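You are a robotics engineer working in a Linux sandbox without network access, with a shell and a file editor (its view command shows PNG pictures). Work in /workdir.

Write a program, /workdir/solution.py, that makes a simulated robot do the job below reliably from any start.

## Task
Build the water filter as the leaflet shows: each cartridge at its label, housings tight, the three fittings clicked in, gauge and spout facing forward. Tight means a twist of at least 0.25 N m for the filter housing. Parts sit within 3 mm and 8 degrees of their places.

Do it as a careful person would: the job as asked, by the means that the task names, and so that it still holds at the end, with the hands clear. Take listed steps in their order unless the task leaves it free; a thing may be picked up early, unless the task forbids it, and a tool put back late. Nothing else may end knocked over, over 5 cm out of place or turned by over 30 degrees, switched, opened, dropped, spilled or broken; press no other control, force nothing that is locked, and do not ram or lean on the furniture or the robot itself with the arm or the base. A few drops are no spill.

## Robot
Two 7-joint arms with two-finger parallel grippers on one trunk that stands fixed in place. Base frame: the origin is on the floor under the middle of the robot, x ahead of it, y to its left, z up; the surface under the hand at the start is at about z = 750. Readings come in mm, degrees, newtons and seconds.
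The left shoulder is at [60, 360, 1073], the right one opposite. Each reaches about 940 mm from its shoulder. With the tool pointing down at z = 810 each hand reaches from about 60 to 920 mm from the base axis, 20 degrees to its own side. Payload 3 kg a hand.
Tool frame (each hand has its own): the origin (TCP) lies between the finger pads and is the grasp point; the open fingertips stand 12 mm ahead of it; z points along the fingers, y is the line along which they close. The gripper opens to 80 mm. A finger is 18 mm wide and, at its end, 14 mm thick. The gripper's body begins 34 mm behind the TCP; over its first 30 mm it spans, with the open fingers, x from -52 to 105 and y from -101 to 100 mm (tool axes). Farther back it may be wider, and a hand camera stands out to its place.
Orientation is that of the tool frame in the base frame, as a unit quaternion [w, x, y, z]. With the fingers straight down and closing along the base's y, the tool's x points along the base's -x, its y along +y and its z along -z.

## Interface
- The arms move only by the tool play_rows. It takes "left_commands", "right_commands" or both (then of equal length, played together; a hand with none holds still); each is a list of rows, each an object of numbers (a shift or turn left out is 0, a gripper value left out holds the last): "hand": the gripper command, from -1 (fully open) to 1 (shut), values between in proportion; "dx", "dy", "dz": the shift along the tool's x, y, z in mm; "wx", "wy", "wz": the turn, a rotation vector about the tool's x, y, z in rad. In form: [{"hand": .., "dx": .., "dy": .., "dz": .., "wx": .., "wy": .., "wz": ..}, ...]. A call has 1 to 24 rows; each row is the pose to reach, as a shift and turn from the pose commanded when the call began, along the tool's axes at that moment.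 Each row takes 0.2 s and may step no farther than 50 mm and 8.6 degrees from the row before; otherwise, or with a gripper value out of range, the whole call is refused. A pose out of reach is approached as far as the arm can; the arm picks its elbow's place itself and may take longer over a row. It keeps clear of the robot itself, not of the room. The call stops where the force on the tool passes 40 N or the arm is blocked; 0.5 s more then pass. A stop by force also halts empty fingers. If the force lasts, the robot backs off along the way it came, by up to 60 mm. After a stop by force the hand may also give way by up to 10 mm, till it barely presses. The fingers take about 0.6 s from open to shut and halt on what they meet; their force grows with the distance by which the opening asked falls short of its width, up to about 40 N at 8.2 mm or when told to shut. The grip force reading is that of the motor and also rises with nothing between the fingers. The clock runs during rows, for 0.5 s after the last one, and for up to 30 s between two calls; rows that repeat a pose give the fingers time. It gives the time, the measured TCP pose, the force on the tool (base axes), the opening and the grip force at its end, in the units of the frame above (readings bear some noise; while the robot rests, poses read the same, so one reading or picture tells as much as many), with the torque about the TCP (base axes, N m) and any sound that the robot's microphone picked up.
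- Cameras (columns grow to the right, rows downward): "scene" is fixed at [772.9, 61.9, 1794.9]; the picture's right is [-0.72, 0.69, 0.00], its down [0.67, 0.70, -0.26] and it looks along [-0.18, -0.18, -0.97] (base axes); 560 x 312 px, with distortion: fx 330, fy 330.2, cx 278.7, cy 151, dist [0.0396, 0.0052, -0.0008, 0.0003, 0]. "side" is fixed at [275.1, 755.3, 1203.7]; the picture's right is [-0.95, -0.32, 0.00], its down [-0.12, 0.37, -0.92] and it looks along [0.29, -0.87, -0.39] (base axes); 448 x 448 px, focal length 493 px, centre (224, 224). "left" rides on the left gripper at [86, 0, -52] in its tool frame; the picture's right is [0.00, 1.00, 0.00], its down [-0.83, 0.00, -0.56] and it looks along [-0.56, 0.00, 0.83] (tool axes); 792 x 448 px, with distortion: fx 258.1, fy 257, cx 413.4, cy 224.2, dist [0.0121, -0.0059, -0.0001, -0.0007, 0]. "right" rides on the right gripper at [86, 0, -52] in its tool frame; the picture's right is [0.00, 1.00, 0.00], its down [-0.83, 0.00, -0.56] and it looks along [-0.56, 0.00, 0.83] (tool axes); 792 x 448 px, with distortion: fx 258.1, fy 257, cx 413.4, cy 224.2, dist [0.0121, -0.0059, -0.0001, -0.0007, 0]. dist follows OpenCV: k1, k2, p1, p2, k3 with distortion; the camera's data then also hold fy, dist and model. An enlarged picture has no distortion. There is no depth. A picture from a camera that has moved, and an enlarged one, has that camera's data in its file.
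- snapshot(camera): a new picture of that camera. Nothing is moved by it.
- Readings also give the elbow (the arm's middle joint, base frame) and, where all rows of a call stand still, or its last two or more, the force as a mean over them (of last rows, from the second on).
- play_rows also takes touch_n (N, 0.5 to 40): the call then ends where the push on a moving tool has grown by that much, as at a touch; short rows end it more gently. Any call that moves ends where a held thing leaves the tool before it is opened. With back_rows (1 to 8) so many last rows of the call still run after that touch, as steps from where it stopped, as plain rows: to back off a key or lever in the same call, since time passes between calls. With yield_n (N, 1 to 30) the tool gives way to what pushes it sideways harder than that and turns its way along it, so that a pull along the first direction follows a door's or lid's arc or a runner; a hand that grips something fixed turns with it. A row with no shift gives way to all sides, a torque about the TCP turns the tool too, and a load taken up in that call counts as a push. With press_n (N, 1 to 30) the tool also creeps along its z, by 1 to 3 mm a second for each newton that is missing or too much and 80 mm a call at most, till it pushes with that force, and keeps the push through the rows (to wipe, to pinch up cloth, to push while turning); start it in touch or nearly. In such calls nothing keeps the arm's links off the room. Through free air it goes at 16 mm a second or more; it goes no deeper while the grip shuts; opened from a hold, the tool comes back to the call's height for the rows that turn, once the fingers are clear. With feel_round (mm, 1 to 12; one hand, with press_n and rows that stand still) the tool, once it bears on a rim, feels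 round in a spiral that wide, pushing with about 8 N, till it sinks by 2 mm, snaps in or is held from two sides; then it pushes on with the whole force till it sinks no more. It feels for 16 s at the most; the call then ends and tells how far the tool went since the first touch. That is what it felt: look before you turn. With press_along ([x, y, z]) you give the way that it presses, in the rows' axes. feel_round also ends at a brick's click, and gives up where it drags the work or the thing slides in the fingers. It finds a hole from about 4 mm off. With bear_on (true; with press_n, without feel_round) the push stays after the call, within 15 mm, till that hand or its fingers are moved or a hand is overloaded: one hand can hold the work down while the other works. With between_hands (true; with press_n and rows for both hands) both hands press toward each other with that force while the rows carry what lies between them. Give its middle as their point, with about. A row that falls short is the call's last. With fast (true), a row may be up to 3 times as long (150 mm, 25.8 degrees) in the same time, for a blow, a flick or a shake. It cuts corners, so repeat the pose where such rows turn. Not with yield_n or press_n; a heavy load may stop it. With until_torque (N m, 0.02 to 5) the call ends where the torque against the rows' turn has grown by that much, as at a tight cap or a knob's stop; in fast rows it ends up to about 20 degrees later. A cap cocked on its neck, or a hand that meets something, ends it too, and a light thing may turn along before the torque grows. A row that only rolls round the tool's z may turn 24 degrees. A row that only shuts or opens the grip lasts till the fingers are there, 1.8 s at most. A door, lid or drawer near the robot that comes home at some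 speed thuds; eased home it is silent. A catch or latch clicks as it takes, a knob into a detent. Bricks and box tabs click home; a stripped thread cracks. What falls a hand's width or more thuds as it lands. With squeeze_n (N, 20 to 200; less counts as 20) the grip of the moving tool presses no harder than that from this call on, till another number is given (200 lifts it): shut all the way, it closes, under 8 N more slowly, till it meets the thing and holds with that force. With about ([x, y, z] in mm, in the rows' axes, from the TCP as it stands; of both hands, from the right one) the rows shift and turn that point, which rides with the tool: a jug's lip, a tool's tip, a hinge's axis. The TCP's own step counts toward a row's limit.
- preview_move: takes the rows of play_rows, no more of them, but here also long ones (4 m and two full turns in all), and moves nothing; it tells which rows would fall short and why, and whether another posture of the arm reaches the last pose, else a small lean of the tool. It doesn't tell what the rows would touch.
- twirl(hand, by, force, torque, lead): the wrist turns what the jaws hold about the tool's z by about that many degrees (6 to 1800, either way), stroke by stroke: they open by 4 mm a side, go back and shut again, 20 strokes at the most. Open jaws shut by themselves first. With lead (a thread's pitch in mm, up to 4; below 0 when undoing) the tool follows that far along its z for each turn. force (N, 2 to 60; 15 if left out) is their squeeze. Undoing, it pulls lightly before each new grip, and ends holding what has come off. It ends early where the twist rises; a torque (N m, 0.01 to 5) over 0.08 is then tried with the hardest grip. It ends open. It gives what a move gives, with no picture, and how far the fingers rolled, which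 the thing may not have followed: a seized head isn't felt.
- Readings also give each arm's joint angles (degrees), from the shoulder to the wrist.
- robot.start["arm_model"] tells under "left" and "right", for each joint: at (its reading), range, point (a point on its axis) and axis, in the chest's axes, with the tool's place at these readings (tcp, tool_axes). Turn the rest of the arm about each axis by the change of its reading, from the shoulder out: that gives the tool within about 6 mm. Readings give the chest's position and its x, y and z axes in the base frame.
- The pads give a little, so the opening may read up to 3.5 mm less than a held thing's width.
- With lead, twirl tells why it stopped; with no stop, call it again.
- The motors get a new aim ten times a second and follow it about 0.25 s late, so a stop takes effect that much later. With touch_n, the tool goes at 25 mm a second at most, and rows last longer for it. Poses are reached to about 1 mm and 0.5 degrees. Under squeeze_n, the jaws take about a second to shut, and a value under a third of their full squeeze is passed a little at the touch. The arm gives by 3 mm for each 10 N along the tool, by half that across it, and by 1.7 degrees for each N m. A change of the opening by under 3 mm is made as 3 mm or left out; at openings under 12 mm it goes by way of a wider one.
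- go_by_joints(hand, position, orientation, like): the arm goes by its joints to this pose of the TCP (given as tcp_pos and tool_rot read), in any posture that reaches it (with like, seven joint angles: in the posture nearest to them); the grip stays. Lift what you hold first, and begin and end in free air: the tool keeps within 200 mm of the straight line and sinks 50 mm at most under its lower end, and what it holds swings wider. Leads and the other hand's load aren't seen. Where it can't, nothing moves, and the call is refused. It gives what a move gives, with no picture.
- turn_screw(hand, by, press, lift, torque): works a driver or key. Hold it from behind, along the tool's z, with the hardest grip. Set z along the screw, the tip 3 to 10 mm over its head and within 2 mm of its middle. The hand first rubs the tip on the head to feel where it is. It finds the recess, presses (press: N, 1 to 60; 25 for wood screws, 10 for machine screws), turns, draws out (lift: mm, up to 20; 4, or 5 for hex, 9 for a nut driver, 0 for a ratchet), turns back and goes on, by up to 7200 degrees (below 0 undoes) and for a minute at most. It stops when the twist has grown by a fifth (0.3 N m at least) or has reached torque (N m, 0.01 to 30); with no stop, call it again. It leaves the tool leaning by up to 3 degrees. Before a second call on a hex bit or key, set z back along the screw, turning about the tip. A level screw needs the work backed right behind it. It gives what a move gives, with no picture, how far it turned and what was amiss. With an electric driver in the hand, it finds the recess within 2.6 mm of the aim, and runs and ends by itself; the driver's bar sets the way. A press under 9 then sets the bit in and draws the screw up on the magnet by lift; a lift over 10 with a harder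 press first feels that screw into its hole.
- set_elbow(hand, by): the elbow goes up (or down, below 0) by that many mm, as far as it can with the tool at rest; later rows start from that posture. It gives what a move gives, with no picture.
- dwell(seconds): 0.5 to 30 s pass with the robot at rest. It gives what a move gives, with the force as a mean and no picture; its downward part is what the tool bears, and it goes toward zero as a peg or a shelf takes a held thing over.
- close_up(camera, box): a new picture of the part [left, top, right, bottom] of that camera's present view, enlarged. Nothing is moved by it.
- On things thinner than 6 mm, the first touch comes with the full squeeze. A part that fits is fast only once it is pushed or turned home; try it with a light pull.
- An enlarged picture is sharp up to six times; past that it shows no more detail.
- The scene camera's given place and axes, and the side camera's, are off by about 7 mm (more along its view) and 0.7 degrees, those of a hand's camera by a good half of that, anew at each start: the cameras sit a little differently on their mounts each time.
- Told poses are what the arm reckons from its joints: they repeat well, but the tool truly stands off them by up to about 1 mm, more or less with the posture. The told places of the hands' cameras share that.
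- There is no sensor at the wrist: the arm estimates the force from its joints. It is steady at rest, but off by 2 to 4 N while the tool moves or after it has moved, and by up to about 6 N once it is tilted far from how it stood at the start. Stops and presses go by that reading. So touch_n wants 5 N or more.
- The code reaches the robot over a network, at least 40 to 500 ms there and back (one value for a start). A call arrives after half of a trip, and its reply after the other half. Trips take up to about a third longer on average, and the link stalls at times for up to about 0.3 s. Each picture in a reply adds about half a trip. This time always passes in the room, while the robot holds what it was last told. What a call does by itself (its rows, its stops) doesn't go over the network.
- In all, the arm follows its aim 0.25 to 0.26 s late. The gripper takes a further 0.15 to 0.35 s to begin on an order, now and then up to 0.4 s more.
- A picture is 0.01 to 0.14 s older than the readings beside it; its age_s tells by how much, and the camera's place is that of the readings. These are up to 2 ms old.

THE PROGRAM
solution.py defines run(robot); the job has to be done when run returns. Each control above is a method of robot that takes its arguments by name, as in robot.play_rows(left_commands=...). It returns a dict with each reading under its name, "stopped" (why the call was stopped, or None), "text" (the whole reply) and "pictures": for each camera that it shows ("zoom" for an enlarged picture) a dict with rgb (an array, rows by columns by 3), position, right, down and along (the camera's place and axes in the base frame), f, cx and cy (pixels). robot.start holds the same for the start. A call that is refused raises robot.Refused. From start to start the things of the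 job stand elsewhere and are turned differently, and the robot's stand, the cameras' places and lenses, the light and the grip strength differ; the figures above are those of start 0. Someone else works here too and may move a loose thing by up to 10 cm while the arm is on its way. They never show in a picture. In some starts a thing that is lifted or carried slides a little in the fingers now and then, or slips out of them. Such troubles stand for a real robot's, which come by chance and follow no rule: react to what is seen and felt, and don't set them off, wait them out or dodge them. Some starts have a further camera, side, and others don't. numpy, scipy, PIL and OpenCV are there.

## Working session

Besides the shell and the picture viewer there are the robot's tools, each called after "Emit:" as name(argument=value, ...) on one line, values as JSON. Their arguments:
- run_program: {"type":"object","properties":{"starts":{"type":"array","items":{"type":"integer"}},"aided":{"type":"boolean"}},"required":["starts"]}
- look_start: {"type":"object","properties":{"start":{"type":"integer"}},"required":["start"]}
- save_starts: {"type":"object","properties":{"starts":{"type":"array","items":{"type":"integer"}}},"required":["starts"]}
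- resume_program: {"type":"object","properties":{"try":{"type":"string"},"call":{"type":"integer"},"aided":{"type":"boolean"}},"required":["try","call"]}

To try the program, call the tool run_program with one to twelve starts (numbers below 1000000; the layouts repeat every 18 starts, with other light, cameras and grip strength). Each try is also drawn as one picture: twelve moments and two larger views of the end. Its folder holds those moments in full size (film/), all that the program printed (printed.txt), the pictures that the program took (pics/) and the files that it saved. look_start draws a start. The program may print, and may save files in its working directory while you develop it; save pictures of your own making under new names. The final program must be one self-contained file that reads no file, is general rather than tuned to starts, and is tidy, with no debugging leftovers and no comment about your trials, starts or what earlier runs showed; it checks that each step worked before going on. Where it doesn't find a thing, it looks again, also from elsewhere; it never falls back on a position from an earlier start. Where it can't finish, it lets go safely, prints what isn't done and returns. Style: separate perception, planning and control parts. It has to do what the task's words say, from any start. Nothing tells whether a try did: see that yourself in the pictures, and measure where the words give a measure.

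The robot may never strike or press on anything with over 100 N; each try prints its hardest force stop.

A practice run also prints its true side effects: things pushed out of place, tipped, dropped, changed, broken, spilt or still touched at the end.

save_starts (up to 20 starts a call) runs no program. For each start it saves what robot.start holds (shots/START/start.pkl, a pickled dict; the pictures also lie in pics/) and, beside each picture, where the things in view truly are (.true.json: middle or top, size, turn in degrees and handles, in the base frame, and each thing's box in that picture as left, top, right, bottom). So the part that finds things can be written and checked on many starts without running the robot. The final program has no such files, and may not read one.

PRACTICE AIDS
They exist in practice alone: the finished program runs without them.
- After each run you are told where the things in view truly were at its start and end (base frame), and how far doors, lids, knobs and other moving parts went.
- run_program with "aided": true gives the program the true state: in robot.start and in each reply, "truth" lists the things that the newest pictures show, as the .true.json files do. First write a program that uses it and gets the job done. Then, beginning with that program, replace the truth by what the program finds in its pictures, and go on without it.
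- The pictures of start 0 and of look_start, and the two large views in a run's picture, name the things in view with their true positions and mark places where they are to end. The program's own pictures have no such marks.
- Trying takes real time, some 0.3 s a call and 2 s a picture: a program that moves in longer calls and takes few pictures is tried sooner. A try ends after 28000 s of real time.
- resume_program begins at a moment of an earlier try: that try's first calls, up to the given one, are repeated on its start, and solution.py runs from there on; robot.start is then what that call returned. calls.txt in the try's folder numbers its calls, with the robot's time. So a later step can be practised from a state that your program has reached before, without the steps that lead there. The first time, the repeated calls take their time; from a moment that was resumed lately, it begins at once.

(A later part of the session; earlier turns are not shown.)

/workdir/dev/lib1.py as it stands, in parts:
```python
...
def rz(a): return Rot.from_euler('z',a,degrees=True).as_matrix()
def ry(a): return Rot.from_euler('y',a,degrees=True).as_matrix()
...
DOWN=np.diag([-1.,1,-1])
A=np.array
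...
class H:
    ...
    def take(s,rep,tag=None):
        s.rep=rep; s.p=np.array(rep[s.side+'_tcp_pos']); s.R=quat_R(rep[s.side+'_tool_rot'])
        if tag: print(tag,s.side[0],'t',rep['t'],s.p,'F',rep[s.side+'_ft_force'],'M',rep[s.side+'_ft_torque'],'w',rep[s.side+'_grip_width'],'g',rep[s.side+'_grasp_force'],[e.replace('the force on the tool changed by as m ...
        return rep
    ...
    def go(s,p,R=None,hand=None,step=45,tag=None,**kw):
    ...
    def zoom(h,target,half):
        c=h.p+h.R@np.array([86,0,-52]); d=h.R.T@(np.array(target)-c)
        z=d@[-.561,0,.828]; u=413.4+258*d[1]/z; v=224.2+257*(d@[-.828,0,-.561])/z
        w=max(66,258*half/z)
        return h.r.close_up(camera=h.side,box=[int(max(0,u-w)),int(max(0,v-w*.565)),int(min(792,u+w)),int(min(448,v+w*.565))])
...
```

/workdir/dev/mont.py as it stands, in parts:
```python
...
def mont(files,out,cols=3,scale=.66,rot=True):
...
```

```bash
cd /workdir
cat dev/mont.py; ls shots/0 shots/0/pics; python -c "
import json,glob
for f in glob.glob('shots/0/pics/*scene*.true.json'):
    for t in json.load(open(f)): print(t)
"; python -c "
import pickle
d=pickle.load(open('shots/0/start.pkl','rb'))
print(d.keys()); print(d['arm_model']); print({k:(v if k!='rgb' else v.shape) for k,v in d['pictures']['left'].items()})"
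```

```text
import sys
from PIL import Image, ImageDraw
def mont(files,out,cols=3,scale=.66,rot=True):
    ims=[]
    for f in files:
        im=Image.open(f).convert('RGB') if isinstance(f,str) else Image.fromarray(f)
        if rot: im=im.rotate(180)
        im=im.resize((int(im.width*scale),int(im.height*scale)),Image.LANCZOS)
        if isinstance(f,str): ImageDraw.Draw(im).text((2,2),f.split('/')[-1],fill=(255,255,0))
        ims.append(im)
    w=max(i.width for i in ims);h=max(i.height for i in ims)
    W=Image.new('RGB',(w*cols,h*((len(ims)+cols-1)//cols)))
    for i,im in enumerate(ims): W.paste(im,((i%cols)*w,(i//cols)*h))
    W.save(out)
if __name__=='__main__':
    mont(sys.argv[4:],'/workdir/pics/a.png',int(sys.argv[1]),float(sys.argv[2]),bool(int(sys.argv[3])))
shots/0:
pics
start.pkl

shots/0/pics:
000_left.json
000_left.png
000_left.true.json
000_right.json
000_right.png
000_right.true.json
000_scene.json
000_scene.png
000_scene.true.json
000_side.json
000_side.png
000_side.true.json
time_s
things
dict_keys(['stopped', 'text', 't', 'left_tcp_pos', 'left_tool_rot', 'left_ft_force', 'left_ft_torque', 'left_grip_width', 'left_grasp_force', 'left_joint angles', 'left_elbow', 'right_tcp_pos', 'right_tool_rot', 'right_ft_force', 'right_ft_torque', 'right_grip_width', 'right_grasp_force', 'right_joint angles', 'right_elbow', 'chest position', 'chest axes', 'pictures', 'arm_model'])
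{'left': {'at': [5.89, -4.16, 6.77, 118.88, 0.49, 65.35, 12.37], 'range': [[-164.0, 164.0], [-99.0, 99.0], [-164.0, 164.0], [6.0, 174.0], [-164.0, 164.0], [-33.0, 179.0], [-209.0, 119.0]], 'point': [[60.0, 360.0, 0.0], [60.0, 360.0, 0.0], [37.2, 362.4, 315.2], [117.4, 344.3, 321.1], [491.6, 261.1, 235.3], [491.6, 261.1, 235.3], [577.4, 242.3, 128.2]], 'axis': [[0.0, 0.0, -1.0], [0.1027, 0.9947, 0.0], [0.0722, -0.0075, -0.9974], [0.2189, 0.9757, 0.0086], [-0.887, 0.1953, 0.4185], [0.2153, 0.9765, 0.0007], [0.0013, -0.001, 1.0]], 'slides': [False, False, False, False, False, False, False], 'tcp': [577.3, 242.4, 28.2], 'tool_axes': [[-1.0, 0.0011, 0.0013], [0.0011, 1.0, 0.001], [-0.0013, 0.001, -1.0]]}, 'right': {'at': [3.85, -11.66, 4.71, 126.25, 1.05, 65.38, 8.02], 'range': [[-164.0, 164.0], [-99.0, 99.0], [-164.0, 164.0], [6.0, 174.0], [-164.0, 164.0], [-33.0, 179.0], [-209.0, 119.0]], 'point': [[60.0, -360.0, 0.0], [60.0, -360.0, 0.0], [-3.7, -364.3, 309.5], [76.2, -352.1, 326.1], [455.7, -297.0, 241.1], [455.7, -297.0, 241.1], [542.8, -284.7, 134.1]], 'axis': [[0.0, 0.0, 1.0], [-0.0672, 0.9977, 0.0], [-0.2016, -0.0136, 0.9794], [-0.1472, 0.989, -0.0166], [0.9002, 0.127, -0.4166], [-0.1397, 0.9902, 0.0001], [-0.0001, 0.0001, -1.0]], 'slides': [False, False, False, False, False, False, False], 'tcp': [542.8, -284.7, 34.1], 'tool_axes': [[-1.0, -0.0001, 0.0001], [-0.0001, 1.0, 0.0001], [-0.0001, 0.0001, -1.0]]}}
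{'position': array([ 489.6,  242.4, 1153.9]), 'right': array([9.e-04, 1.e+00, 4.e-04]), 'down': array([ 0.8279, -0.001 ,  0.5608]), 'along': array([ 5.608e-01, -2.000e-04, -8.279e-01]), 'f': 258.1, 'cx': 413.4, 'cy': 224.2, 'fy': 257.0, 'dist': array([ 0.0121, -0.0059, -0.0001, -0.0007,  0.    ]), 'model': 'radial', 'age_s': 0.036, 'rgb': (448, 792, 3)}
```

View /workdir/start0/pics/000_scene.png

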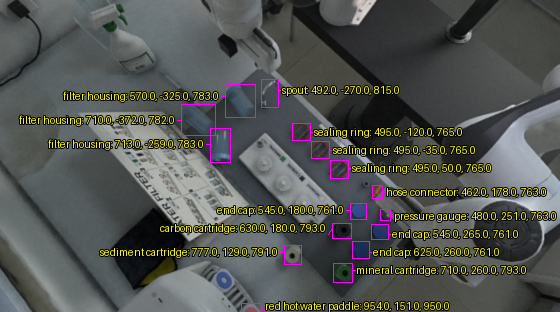

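View /workdir/start0/pics/000_left.png

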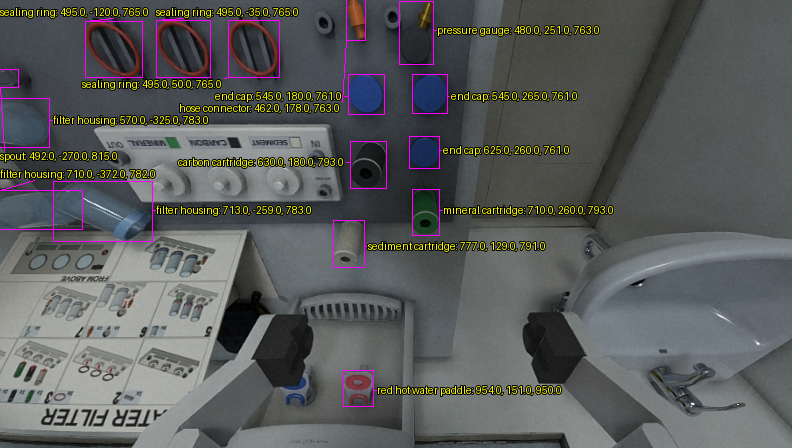

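```bash
cd /workdir && cat > dev/truths.py <<'E'
import json,glob
def truth(s):
    out={}
    for f in sorted(glob.glob(f'/workdir/shots/{s}/pics/*.true.json')):
        for t in json.load(open(f))['things']:
            out[(t['name'],tuple(t.get('centre',t.get('top',[0]))))]=t
    return list(out.values())
E
cd dev; python - <<'E'
from truths import *
print(truth(0)[0]); print(set(t['name'] for s in range(18) for t in truth(s)))
for s in range(18):
    T=truth(s)
    def g(n): return [(*(int(x) for x in t['centre']),int(t['yaw']),int(t['tilt'])) for t in T if n in t['name']]
    r=sorted(g('ring'),key=lambda t:t[1]); 
    print(s,'seat',(r[1][0]+161,r[1][1]))
    for n in('housing','cartridge','cap','connector','gauge'): print('   ',n,*g(n))
E
```

```text
{'name': 'sealing ring', 'centre': [495.0, 50.0, 765.0], 'size': [56.0, 56.0, 4.0], 'yaw': -90.0, 'tilt': 0, 'foot_top_z': [763.0, 767.0], 'box': [216, 283, 249, 302]}
{'mineral cartridge', 'leaflet', 'red hot water paddle', 'spray bottle trigger', 'old toothbrush', 'sealing ring', 'hose connector', 'carbon cartridge', 'end cap', 'pressure gauge', 'filter housing', 'filter base', 'sediment cartridge', 'filter kit board', 'spout'}
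0 seat (656, -35)
    housing (713, -259, 783, -133, 90) (710, -372, 782, -90, 89) (570, -325, 783, 81, 90)
    cartridge (777, 129, 791, -172, 9) (630, 180, 793, -90, 0) (710, 260, 793, -90, 0)
    cap (625, 260, 761, -90, 0) (545, 265, 761, -90, 0) (545, 180, 761, -90, 0)
    connector (462, 178, 763, -89, 92)
    gauge (480, 251, 763, 67, 91)
1 seat (656, -85)
    housing (700, -300, 802, -90, 0) (700, -385, 802, -90, 0) (620, -342, 802, -90, 0)
    cartridge (840, 94, 788, -134, 0) (630, 130, 793, -90, 0) (726, 221, 793, 45, 0)
    cap (640, 207, 761, 28, 0) (530, 201, 761, 41, 0) (545, 130, 761, -90, 0)
    connector (442, 109, 763, -84, 92)
    gauge (455, 192, 763, -96, 91)
2 seat (756, -35)
    housing (800, -250, 802, -90, 0) (794, -356, 783, -169, 90) (681, -310, 783, -145, 90)
    cartridge (871, 126, 791, 124, 13) (730, 180, 793, -90, 0) (810, 260, 793, -90, 0)
    cap (725, 260, 761, -90, 0) (645, 265, 761, -90, 0) (645, 180, 761, -90, 0)
    connector (554, 262, 763, -34, 92)
    gauge (565, 220, 787, -90, 0)
3 seat (656, 65)
    housing (700, -150, 802, -90, 0) (730, -232, 783, -87, 90) (584, -190, 783, 21, 90)
    cartridge (750, 221, 793, 136, 0) (630, 280, 793, -90, 0) (710, 360, 793, -90, 0)
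    cap (632, 370, 761, 87, 0) (560, 354, 761, -30, 0) (544, 220, 761, -170, 0)
    connector (568, 292, 763, 11, 92)
    gauge (465, 320, 787, -90, 0)
4 seat (806, 15)
    housing (850, -200, 802, -90, 0) (854, -271, 783, -27, 90) (770, -242, 802, -90, 0)
    cartridge (922, 216, 791, 156, 12) (780, 230, 793, -90, 0) (860, 310, 793, -90, 0)
    cap (775, 310, 761, -90, 0) (695, 315, 761, -90, 0) (695, 230, 761, -90, 0)
    connector (613, 217, 763, 82, 92)
    gauge (634, 322, 763, 78, 91)
5 seat (756, -35)
    housing (817, -258, 783, -65, 90) (800, -335, 802, -90, 0) (702, -316, 783, 41, 90)
    cartridge (840, 144, 793, 147, 0) (730, 180, 793, -90, 0) (810, 260, 793, -90, 0)
    cap (725, 260, 761, -90, 0) (645, 265, 761, -90, 0) (609, 134, 761, -140, 0)
    connector (597, 203, 763, -80, 92)
    gauge (558, 255, 763, -102, 91)
6 seat (806, 65)
    housing (850, -150, 802, -90, 0) (850, -235, 802, -90, 0) (770, -192, 802, -90, 0)
    cartridge (886, 238, 793, 3, 0) (780, 280, 793, -90, 0) (860, 360, 793, -90, 0)
    cap (791, 353, 761, 103, 0) (695, 365, 761, -90, 0) (695, 280, 761, -90, 0)
    connector (627, 215, 763, -94, 92)
    gauge (615, 320, 787, -90, 0)
7 seat (656, 15)
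    housing (700, -200, 802, -90, 0) (700, -285, 802, -90, 0) (600, -269, 783, -47, 90)
    cartridge (859, 197, 788, -163, 0) (613, 213, 793, 92, 0) (710, 310, 793, -90, 0)
    cap (641, 283, 761, -58, 0) (545, 315, 761, -90, 0) (535, 244, 761, 43, 0)
    connector (494, 154, 763, -106, 92)
    gauge (429, 290, 763, 14, 91)
8 seat (756, 65)
    housing (800, -150, 802, -90, 0) (800, -235, 802, -90, 0) (678, -206, 783, 113, 90)
    cartridge (874, 263, 791, 127, 11) (716, 291, 793, -9, 0) (810, 360, 793, -90, 0)
    cap (744, 362, 761, 119, 0) (645, 365, 761, -90, 0) (645, 280, 761, -90, 0)
    connector (627, 203, 763, -9, 92)
    gauge (592, 311, 763, -25, 91)
9 seat (706, 15)
    housing (750, -200, 802, -90, 0) (750, -285, 802, -90, 0) (670, -242, 802, -90, 0)
    cartridge (822, 248, 791, 177, 12) (680, 230, 793, -90, 0) (760, 310, 793, -90, 0)
    cap (566, 219, 761, 128, 0) (595, 315, 761, -90, 0) (489, 201, 761, -154, 0)
    connector (548, -148, 763, 34, 92)
    gauge (480, 266, 763, 28, 91)
10 seat (756, -35)
    housing (800, -250, 802, -90, 0) (800, -335, 802, -90, 0) (713, -308, 783, -133, 90)
    cartridge (872, 114, 791, -90, 12) (720, 198, 793, -2, 0) (826, 263, 793, 172, 0)
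    cap (759, 264, 761, 24, 0) (639, 246, 761, 13, 0) (536, 183, 761, -1, 0)
    connector (544, -10, 763, -49, 92)
    gauge (559, 257, 763, -141, 91)
11 seat (656, 15)
    housing (700, -200, 802, -90, 0) (727, -319, 782, -1, 91) (559, -277, 783, -91, 90)
    cartridge (776, 194, 791, 78, 10) (630, 230, 793, -90, 0) (710, 310, 793, -90, 0)
    cap (625, 310, 761, -90, 0) (547, 299, 761, 132, 0) (545, 230, 761, -90, 0)
    connector (541, 170, 763, 101, 92)
    gauge (465, 270, 787, -90, 0)
12 seat (756, 65)
    housing (800, -150, 802, -90, 0) (800, -235, 802, -90, 0) (709, -213, 783, 145, 90)
    cartridge (905, 286, 788, 30, 0) (742, 294, 793, 118, 0) (810, 360, 793, -90, 0)
    cap (732, 370, 761, 0, 0) (645, 365, 761, -90, 0) (645, 280, 761, -90, 0)
    connector (662, 221, 763, -48, 92)
    gauge (565, 320, 787, -90, 0)
13 seat (656, 65)
    housing (700, -150, 802, -90, 0) (715, -218, 783, -179, 90) (620, -192, 802, -90, 0)
    cartridge (770, 275, 792, -78, 14) (598, 274, 793, -113, 0) (727, 368, 793, -65, 0)
    cap (604, 362, 761, 0, 0) (545, 365, 761, -90, 0) (528, 296, 761, 5, 0)
    connector (436, 219, 763, -45, 92)
    gauge (465, 320, 787, -90, 0)
14 seat (656, 15)
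    housing (700, -200, 802, -90, 0) (731, -281, 783, -118, 90) (620, -242, 802, -90, 0)
    cartridge (877, 142, 788, -54, 0) (630, 230, 793, -90, 0) (710, 310, 793, -90, 0)
    cap (625, 310, 761, -90, 0) (545, 315, 761, -90, 0) (545, 230, 761, -90, 0)
    connector (503, 157, 763, 51, 92)
    gauge (472, 301, 763, 54, 91)
15 seat (656, -35)
    housing (723, -266, 783, -163, 90) (699, -366, 783, 180, 90) (620, -292, 802, -90, 0)
    cartridge (779, 230, 790, -123, 9) (630, 180, 793, -90, 0) (692, 264, 793, -72, 0)
    cap (625, 260, 761, -90, 0) (545, 265, 761, -90, 0) (474, 188, 761, -2, 0)
    connector (443, -158, 763, 30, 92)
    gauge (465, 264, 763, 16, 91)
16 seat (656, 115)
    housing (700, -100, 802, -90, 0) (727, -219, 782, -89, 91) (620, -142, 802, -90, 0)
    cartridge (754, 239, 793, -148, 0) (630, 330, 793, -90, 0) (710, 410, 793, -90, 0)
    cap (647, 420, 761, -64, 0) (529, 406, 761, -42, 0) (530, 299, 761, 150, 0)
    connector (438, 282, 763, 85, 92)
    gauge (456, 423, 763, 160, 91)
17 seat (656, 65)
    housing (700, -150, 802, -90, 0) (700, -235, 802, -90, 0) (620, -192, 802, -90, 0)
    cartridge (854, 179, 788, 159, 0) (630, 280, 793, -90, 0) (710, 360, 793, -90, 0)
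    cap (625, 343, 761, -118, 0) (545, 365, 761, -90, 0) (545, 280, 761, -90, 0)
    connector (494, 371, 763, 62, 92)
    gauge (447, 305, 763, 1, 91)
```

```bash
cd /workdir && python - <<'E'
import cv2,numpy as np,json,sys
sys.path.insert(0,'dev')
from mont import mont
ims=[]
for s in range(0,18):
    import glob
    im=cv2.imread(f'shots/{s}/pics/000_right.png')[...,::-1]
    ims.append(np.ascontiguousarray(im[0:260,200:700]))
mont(ims[:12],'pics/a.png',3,1,True)
E
```

```text
(no output)
```

View /workdir/pics/a.png

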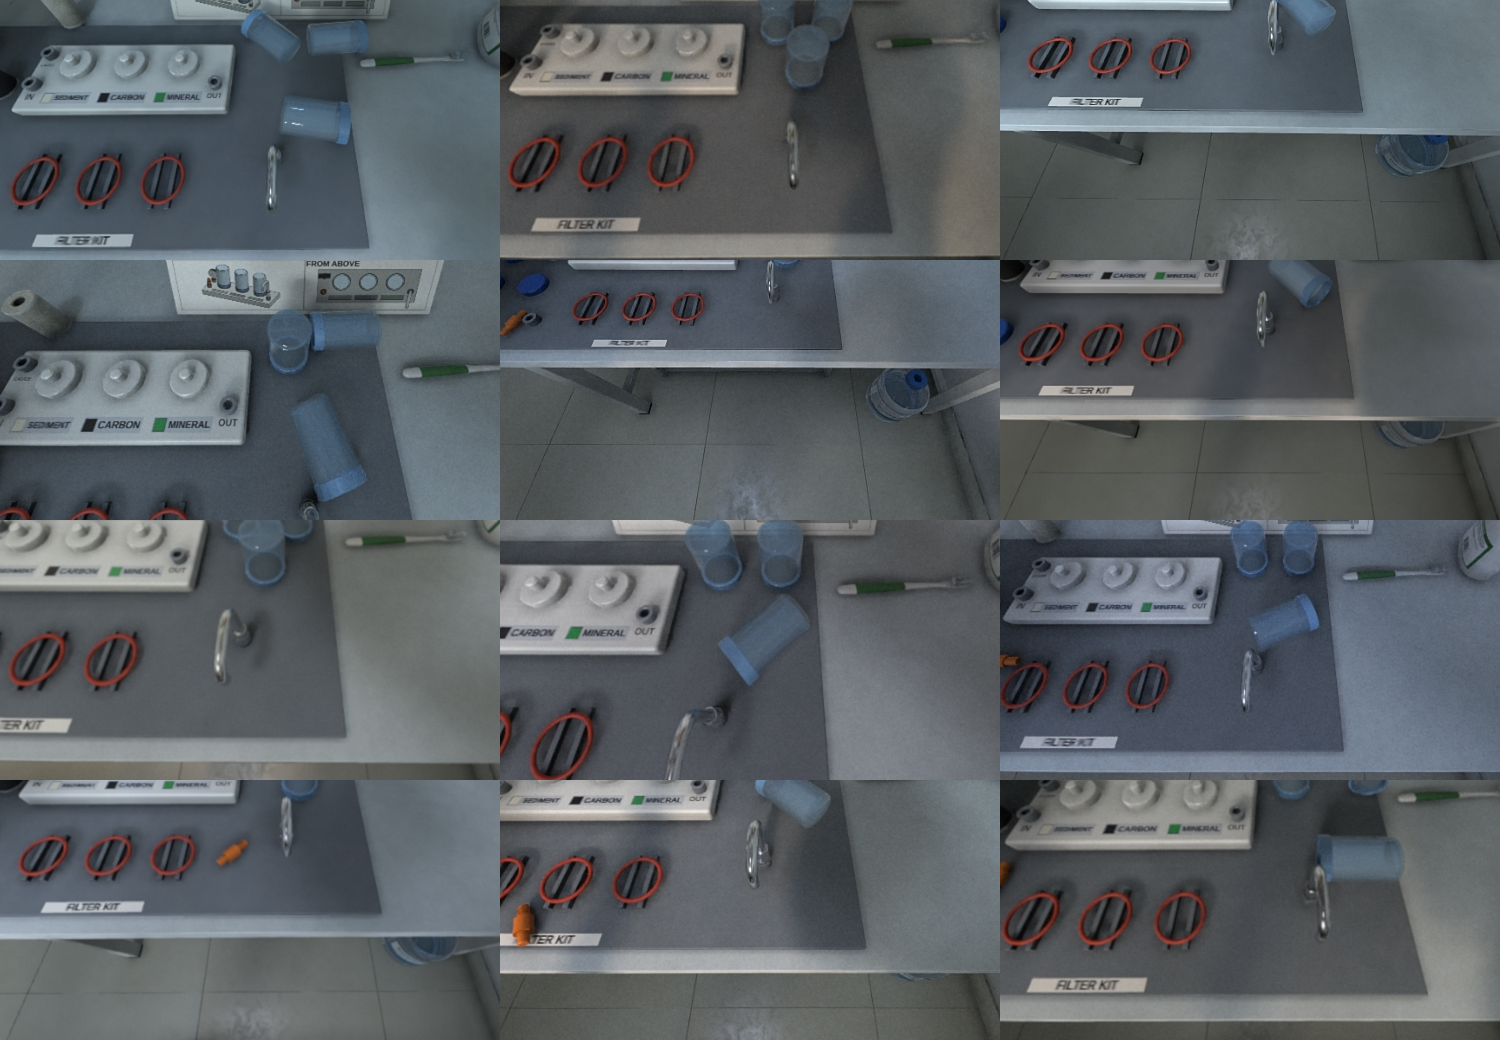

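```bash
cd /workdir && cat dev/lib1.py > solution.py && cat >> solution.py <<'E'
def run(robot):
    T={}
    def see(rep):
        for t in rep.get('truth',[]): T[(t['name'],tuple(np.round(np.array(t.get('centre',[0,0,0]))/25)))]=t
    see(robot.start)
    L=H(robot,'left');Rr=H(robot,'right'); D=[]
    def things(n): return [t for t in T.values() if n in t['name']]
    def pic(h,tag,target=None,half=None):
        rep=robot.snapshot(camera=h.side) if target is None else h.zoom(target,half)
        h.take(rep); see(rep)
        p=rep['pictures'][h.side if target is None else 'zoom']
        D.append(dict(side=h.side,tag=tag,p=h.p,R=h.R,pic=p,target=target,q=rep[h.side+'_joint angles']))
    b=A(things('board')[0]['centre']); b[2]=0
    seat=b+[66,0,783]
    S={'left':A([60,360,1073.]),'right':A([60,-360,1073.])}
    def radial(h,p): d=A(p)-S[h.side]; return math.degrees(math.atan2(d[1],d[0])),math.hypot(d[0],d[1])
    rng=np.random.default_rng(int(b[0]+b[1]+1000))
    def hover(h,t,yaw=None,back=85,lean=None,half=55):
        c=A(t['centre'],float); a,r=radial(h,c)
        ln=(0 if r<770 else 25) if lean is None else lean
        yaw=a+rng.uniform(-35,35) if yaw is None or ln else yaw
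        R=rz(yaw)@ry(-ln)@DOWN
        top=c+[0,0,max(t['foot_top_z'][1]-c[2]-15,0)]
        p=top-R[:,2]*back; p[2]=max(p[2],870 if ln==0 else 900)
        h.go([h.p[0],h.p[1],max(h.p[2],930)]); h.go([p[0],p[1],max(p[2],930)],R); h.go(p,R)
        pic(h,t['name'],c,half)
    def calib(h):
        sg=1 if h.side=='left' else -1
        p=b+[-20,sg*60,950]; a,_=radial(h,p)
        for yaw in(-80,0,80):
            h.go(p,rz(yaw+a*.5)@DOWN); pic(h,'roll',seat+[-15,sg*20,0],190)
        for yaw,ln,off in((-sg*35,22,[-130,sg*120,170]),(sg*10,-15,[-30,-sg*20,190])):
            q=seat+off; q[0]=min(q[0],690)
            h.go(q,rz(yaw)@ry(-ln)@DOWN); pic(h,'tilt',seat+[-15,0,0],190)
    Rr.go([430,-400,1080],DOWN)
    for off in([-90,0,1010],[-90,260,1010],[50,230,1010]):
        L.go(b+off,DOWN); pic(L,'survey')
    calib(L)
    for t in things('ring')[:1]+things('cartridge')+things('end cap')[:2]+things('connector')+things('gauge'):
        if t['centre'][1]>b[1]-60: hover(L,t,half=70 if 'cartr' in t['name'] else 50)
    hover(L,dict(name='holder',centre=b+[-125,255,765],foot_top_z=[755,770]))
    L.go([L.p[0],L.p[1],1000]); L.go([430,330,1080],DOWN)
    for off in([-90,-260,1010],[50,-240,1010]):
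        Rr.go(b+off,DOWN); pic(Rr,'survey')
    calib(Rr)
    for t in things('housing')+things('spout')+things('ring')[:1]:
        hover(Rr,t,half=50 if 'ring' in t['name'] else 100)
    Rr.go([Rr.p[0],Rr.p[1],1000])
    pickle.dump(dict(views=D,truth=list(T.values()),start=robot.start['pictures'],start_tool={s:(robot.start[s+'_tcp_pos'],robot.start[s+'_tool_rot']) for s in S}),open('data.pkl','wb'))
    print(len(D),Rr.rep['t'])
E
```

```text
(no output)
```

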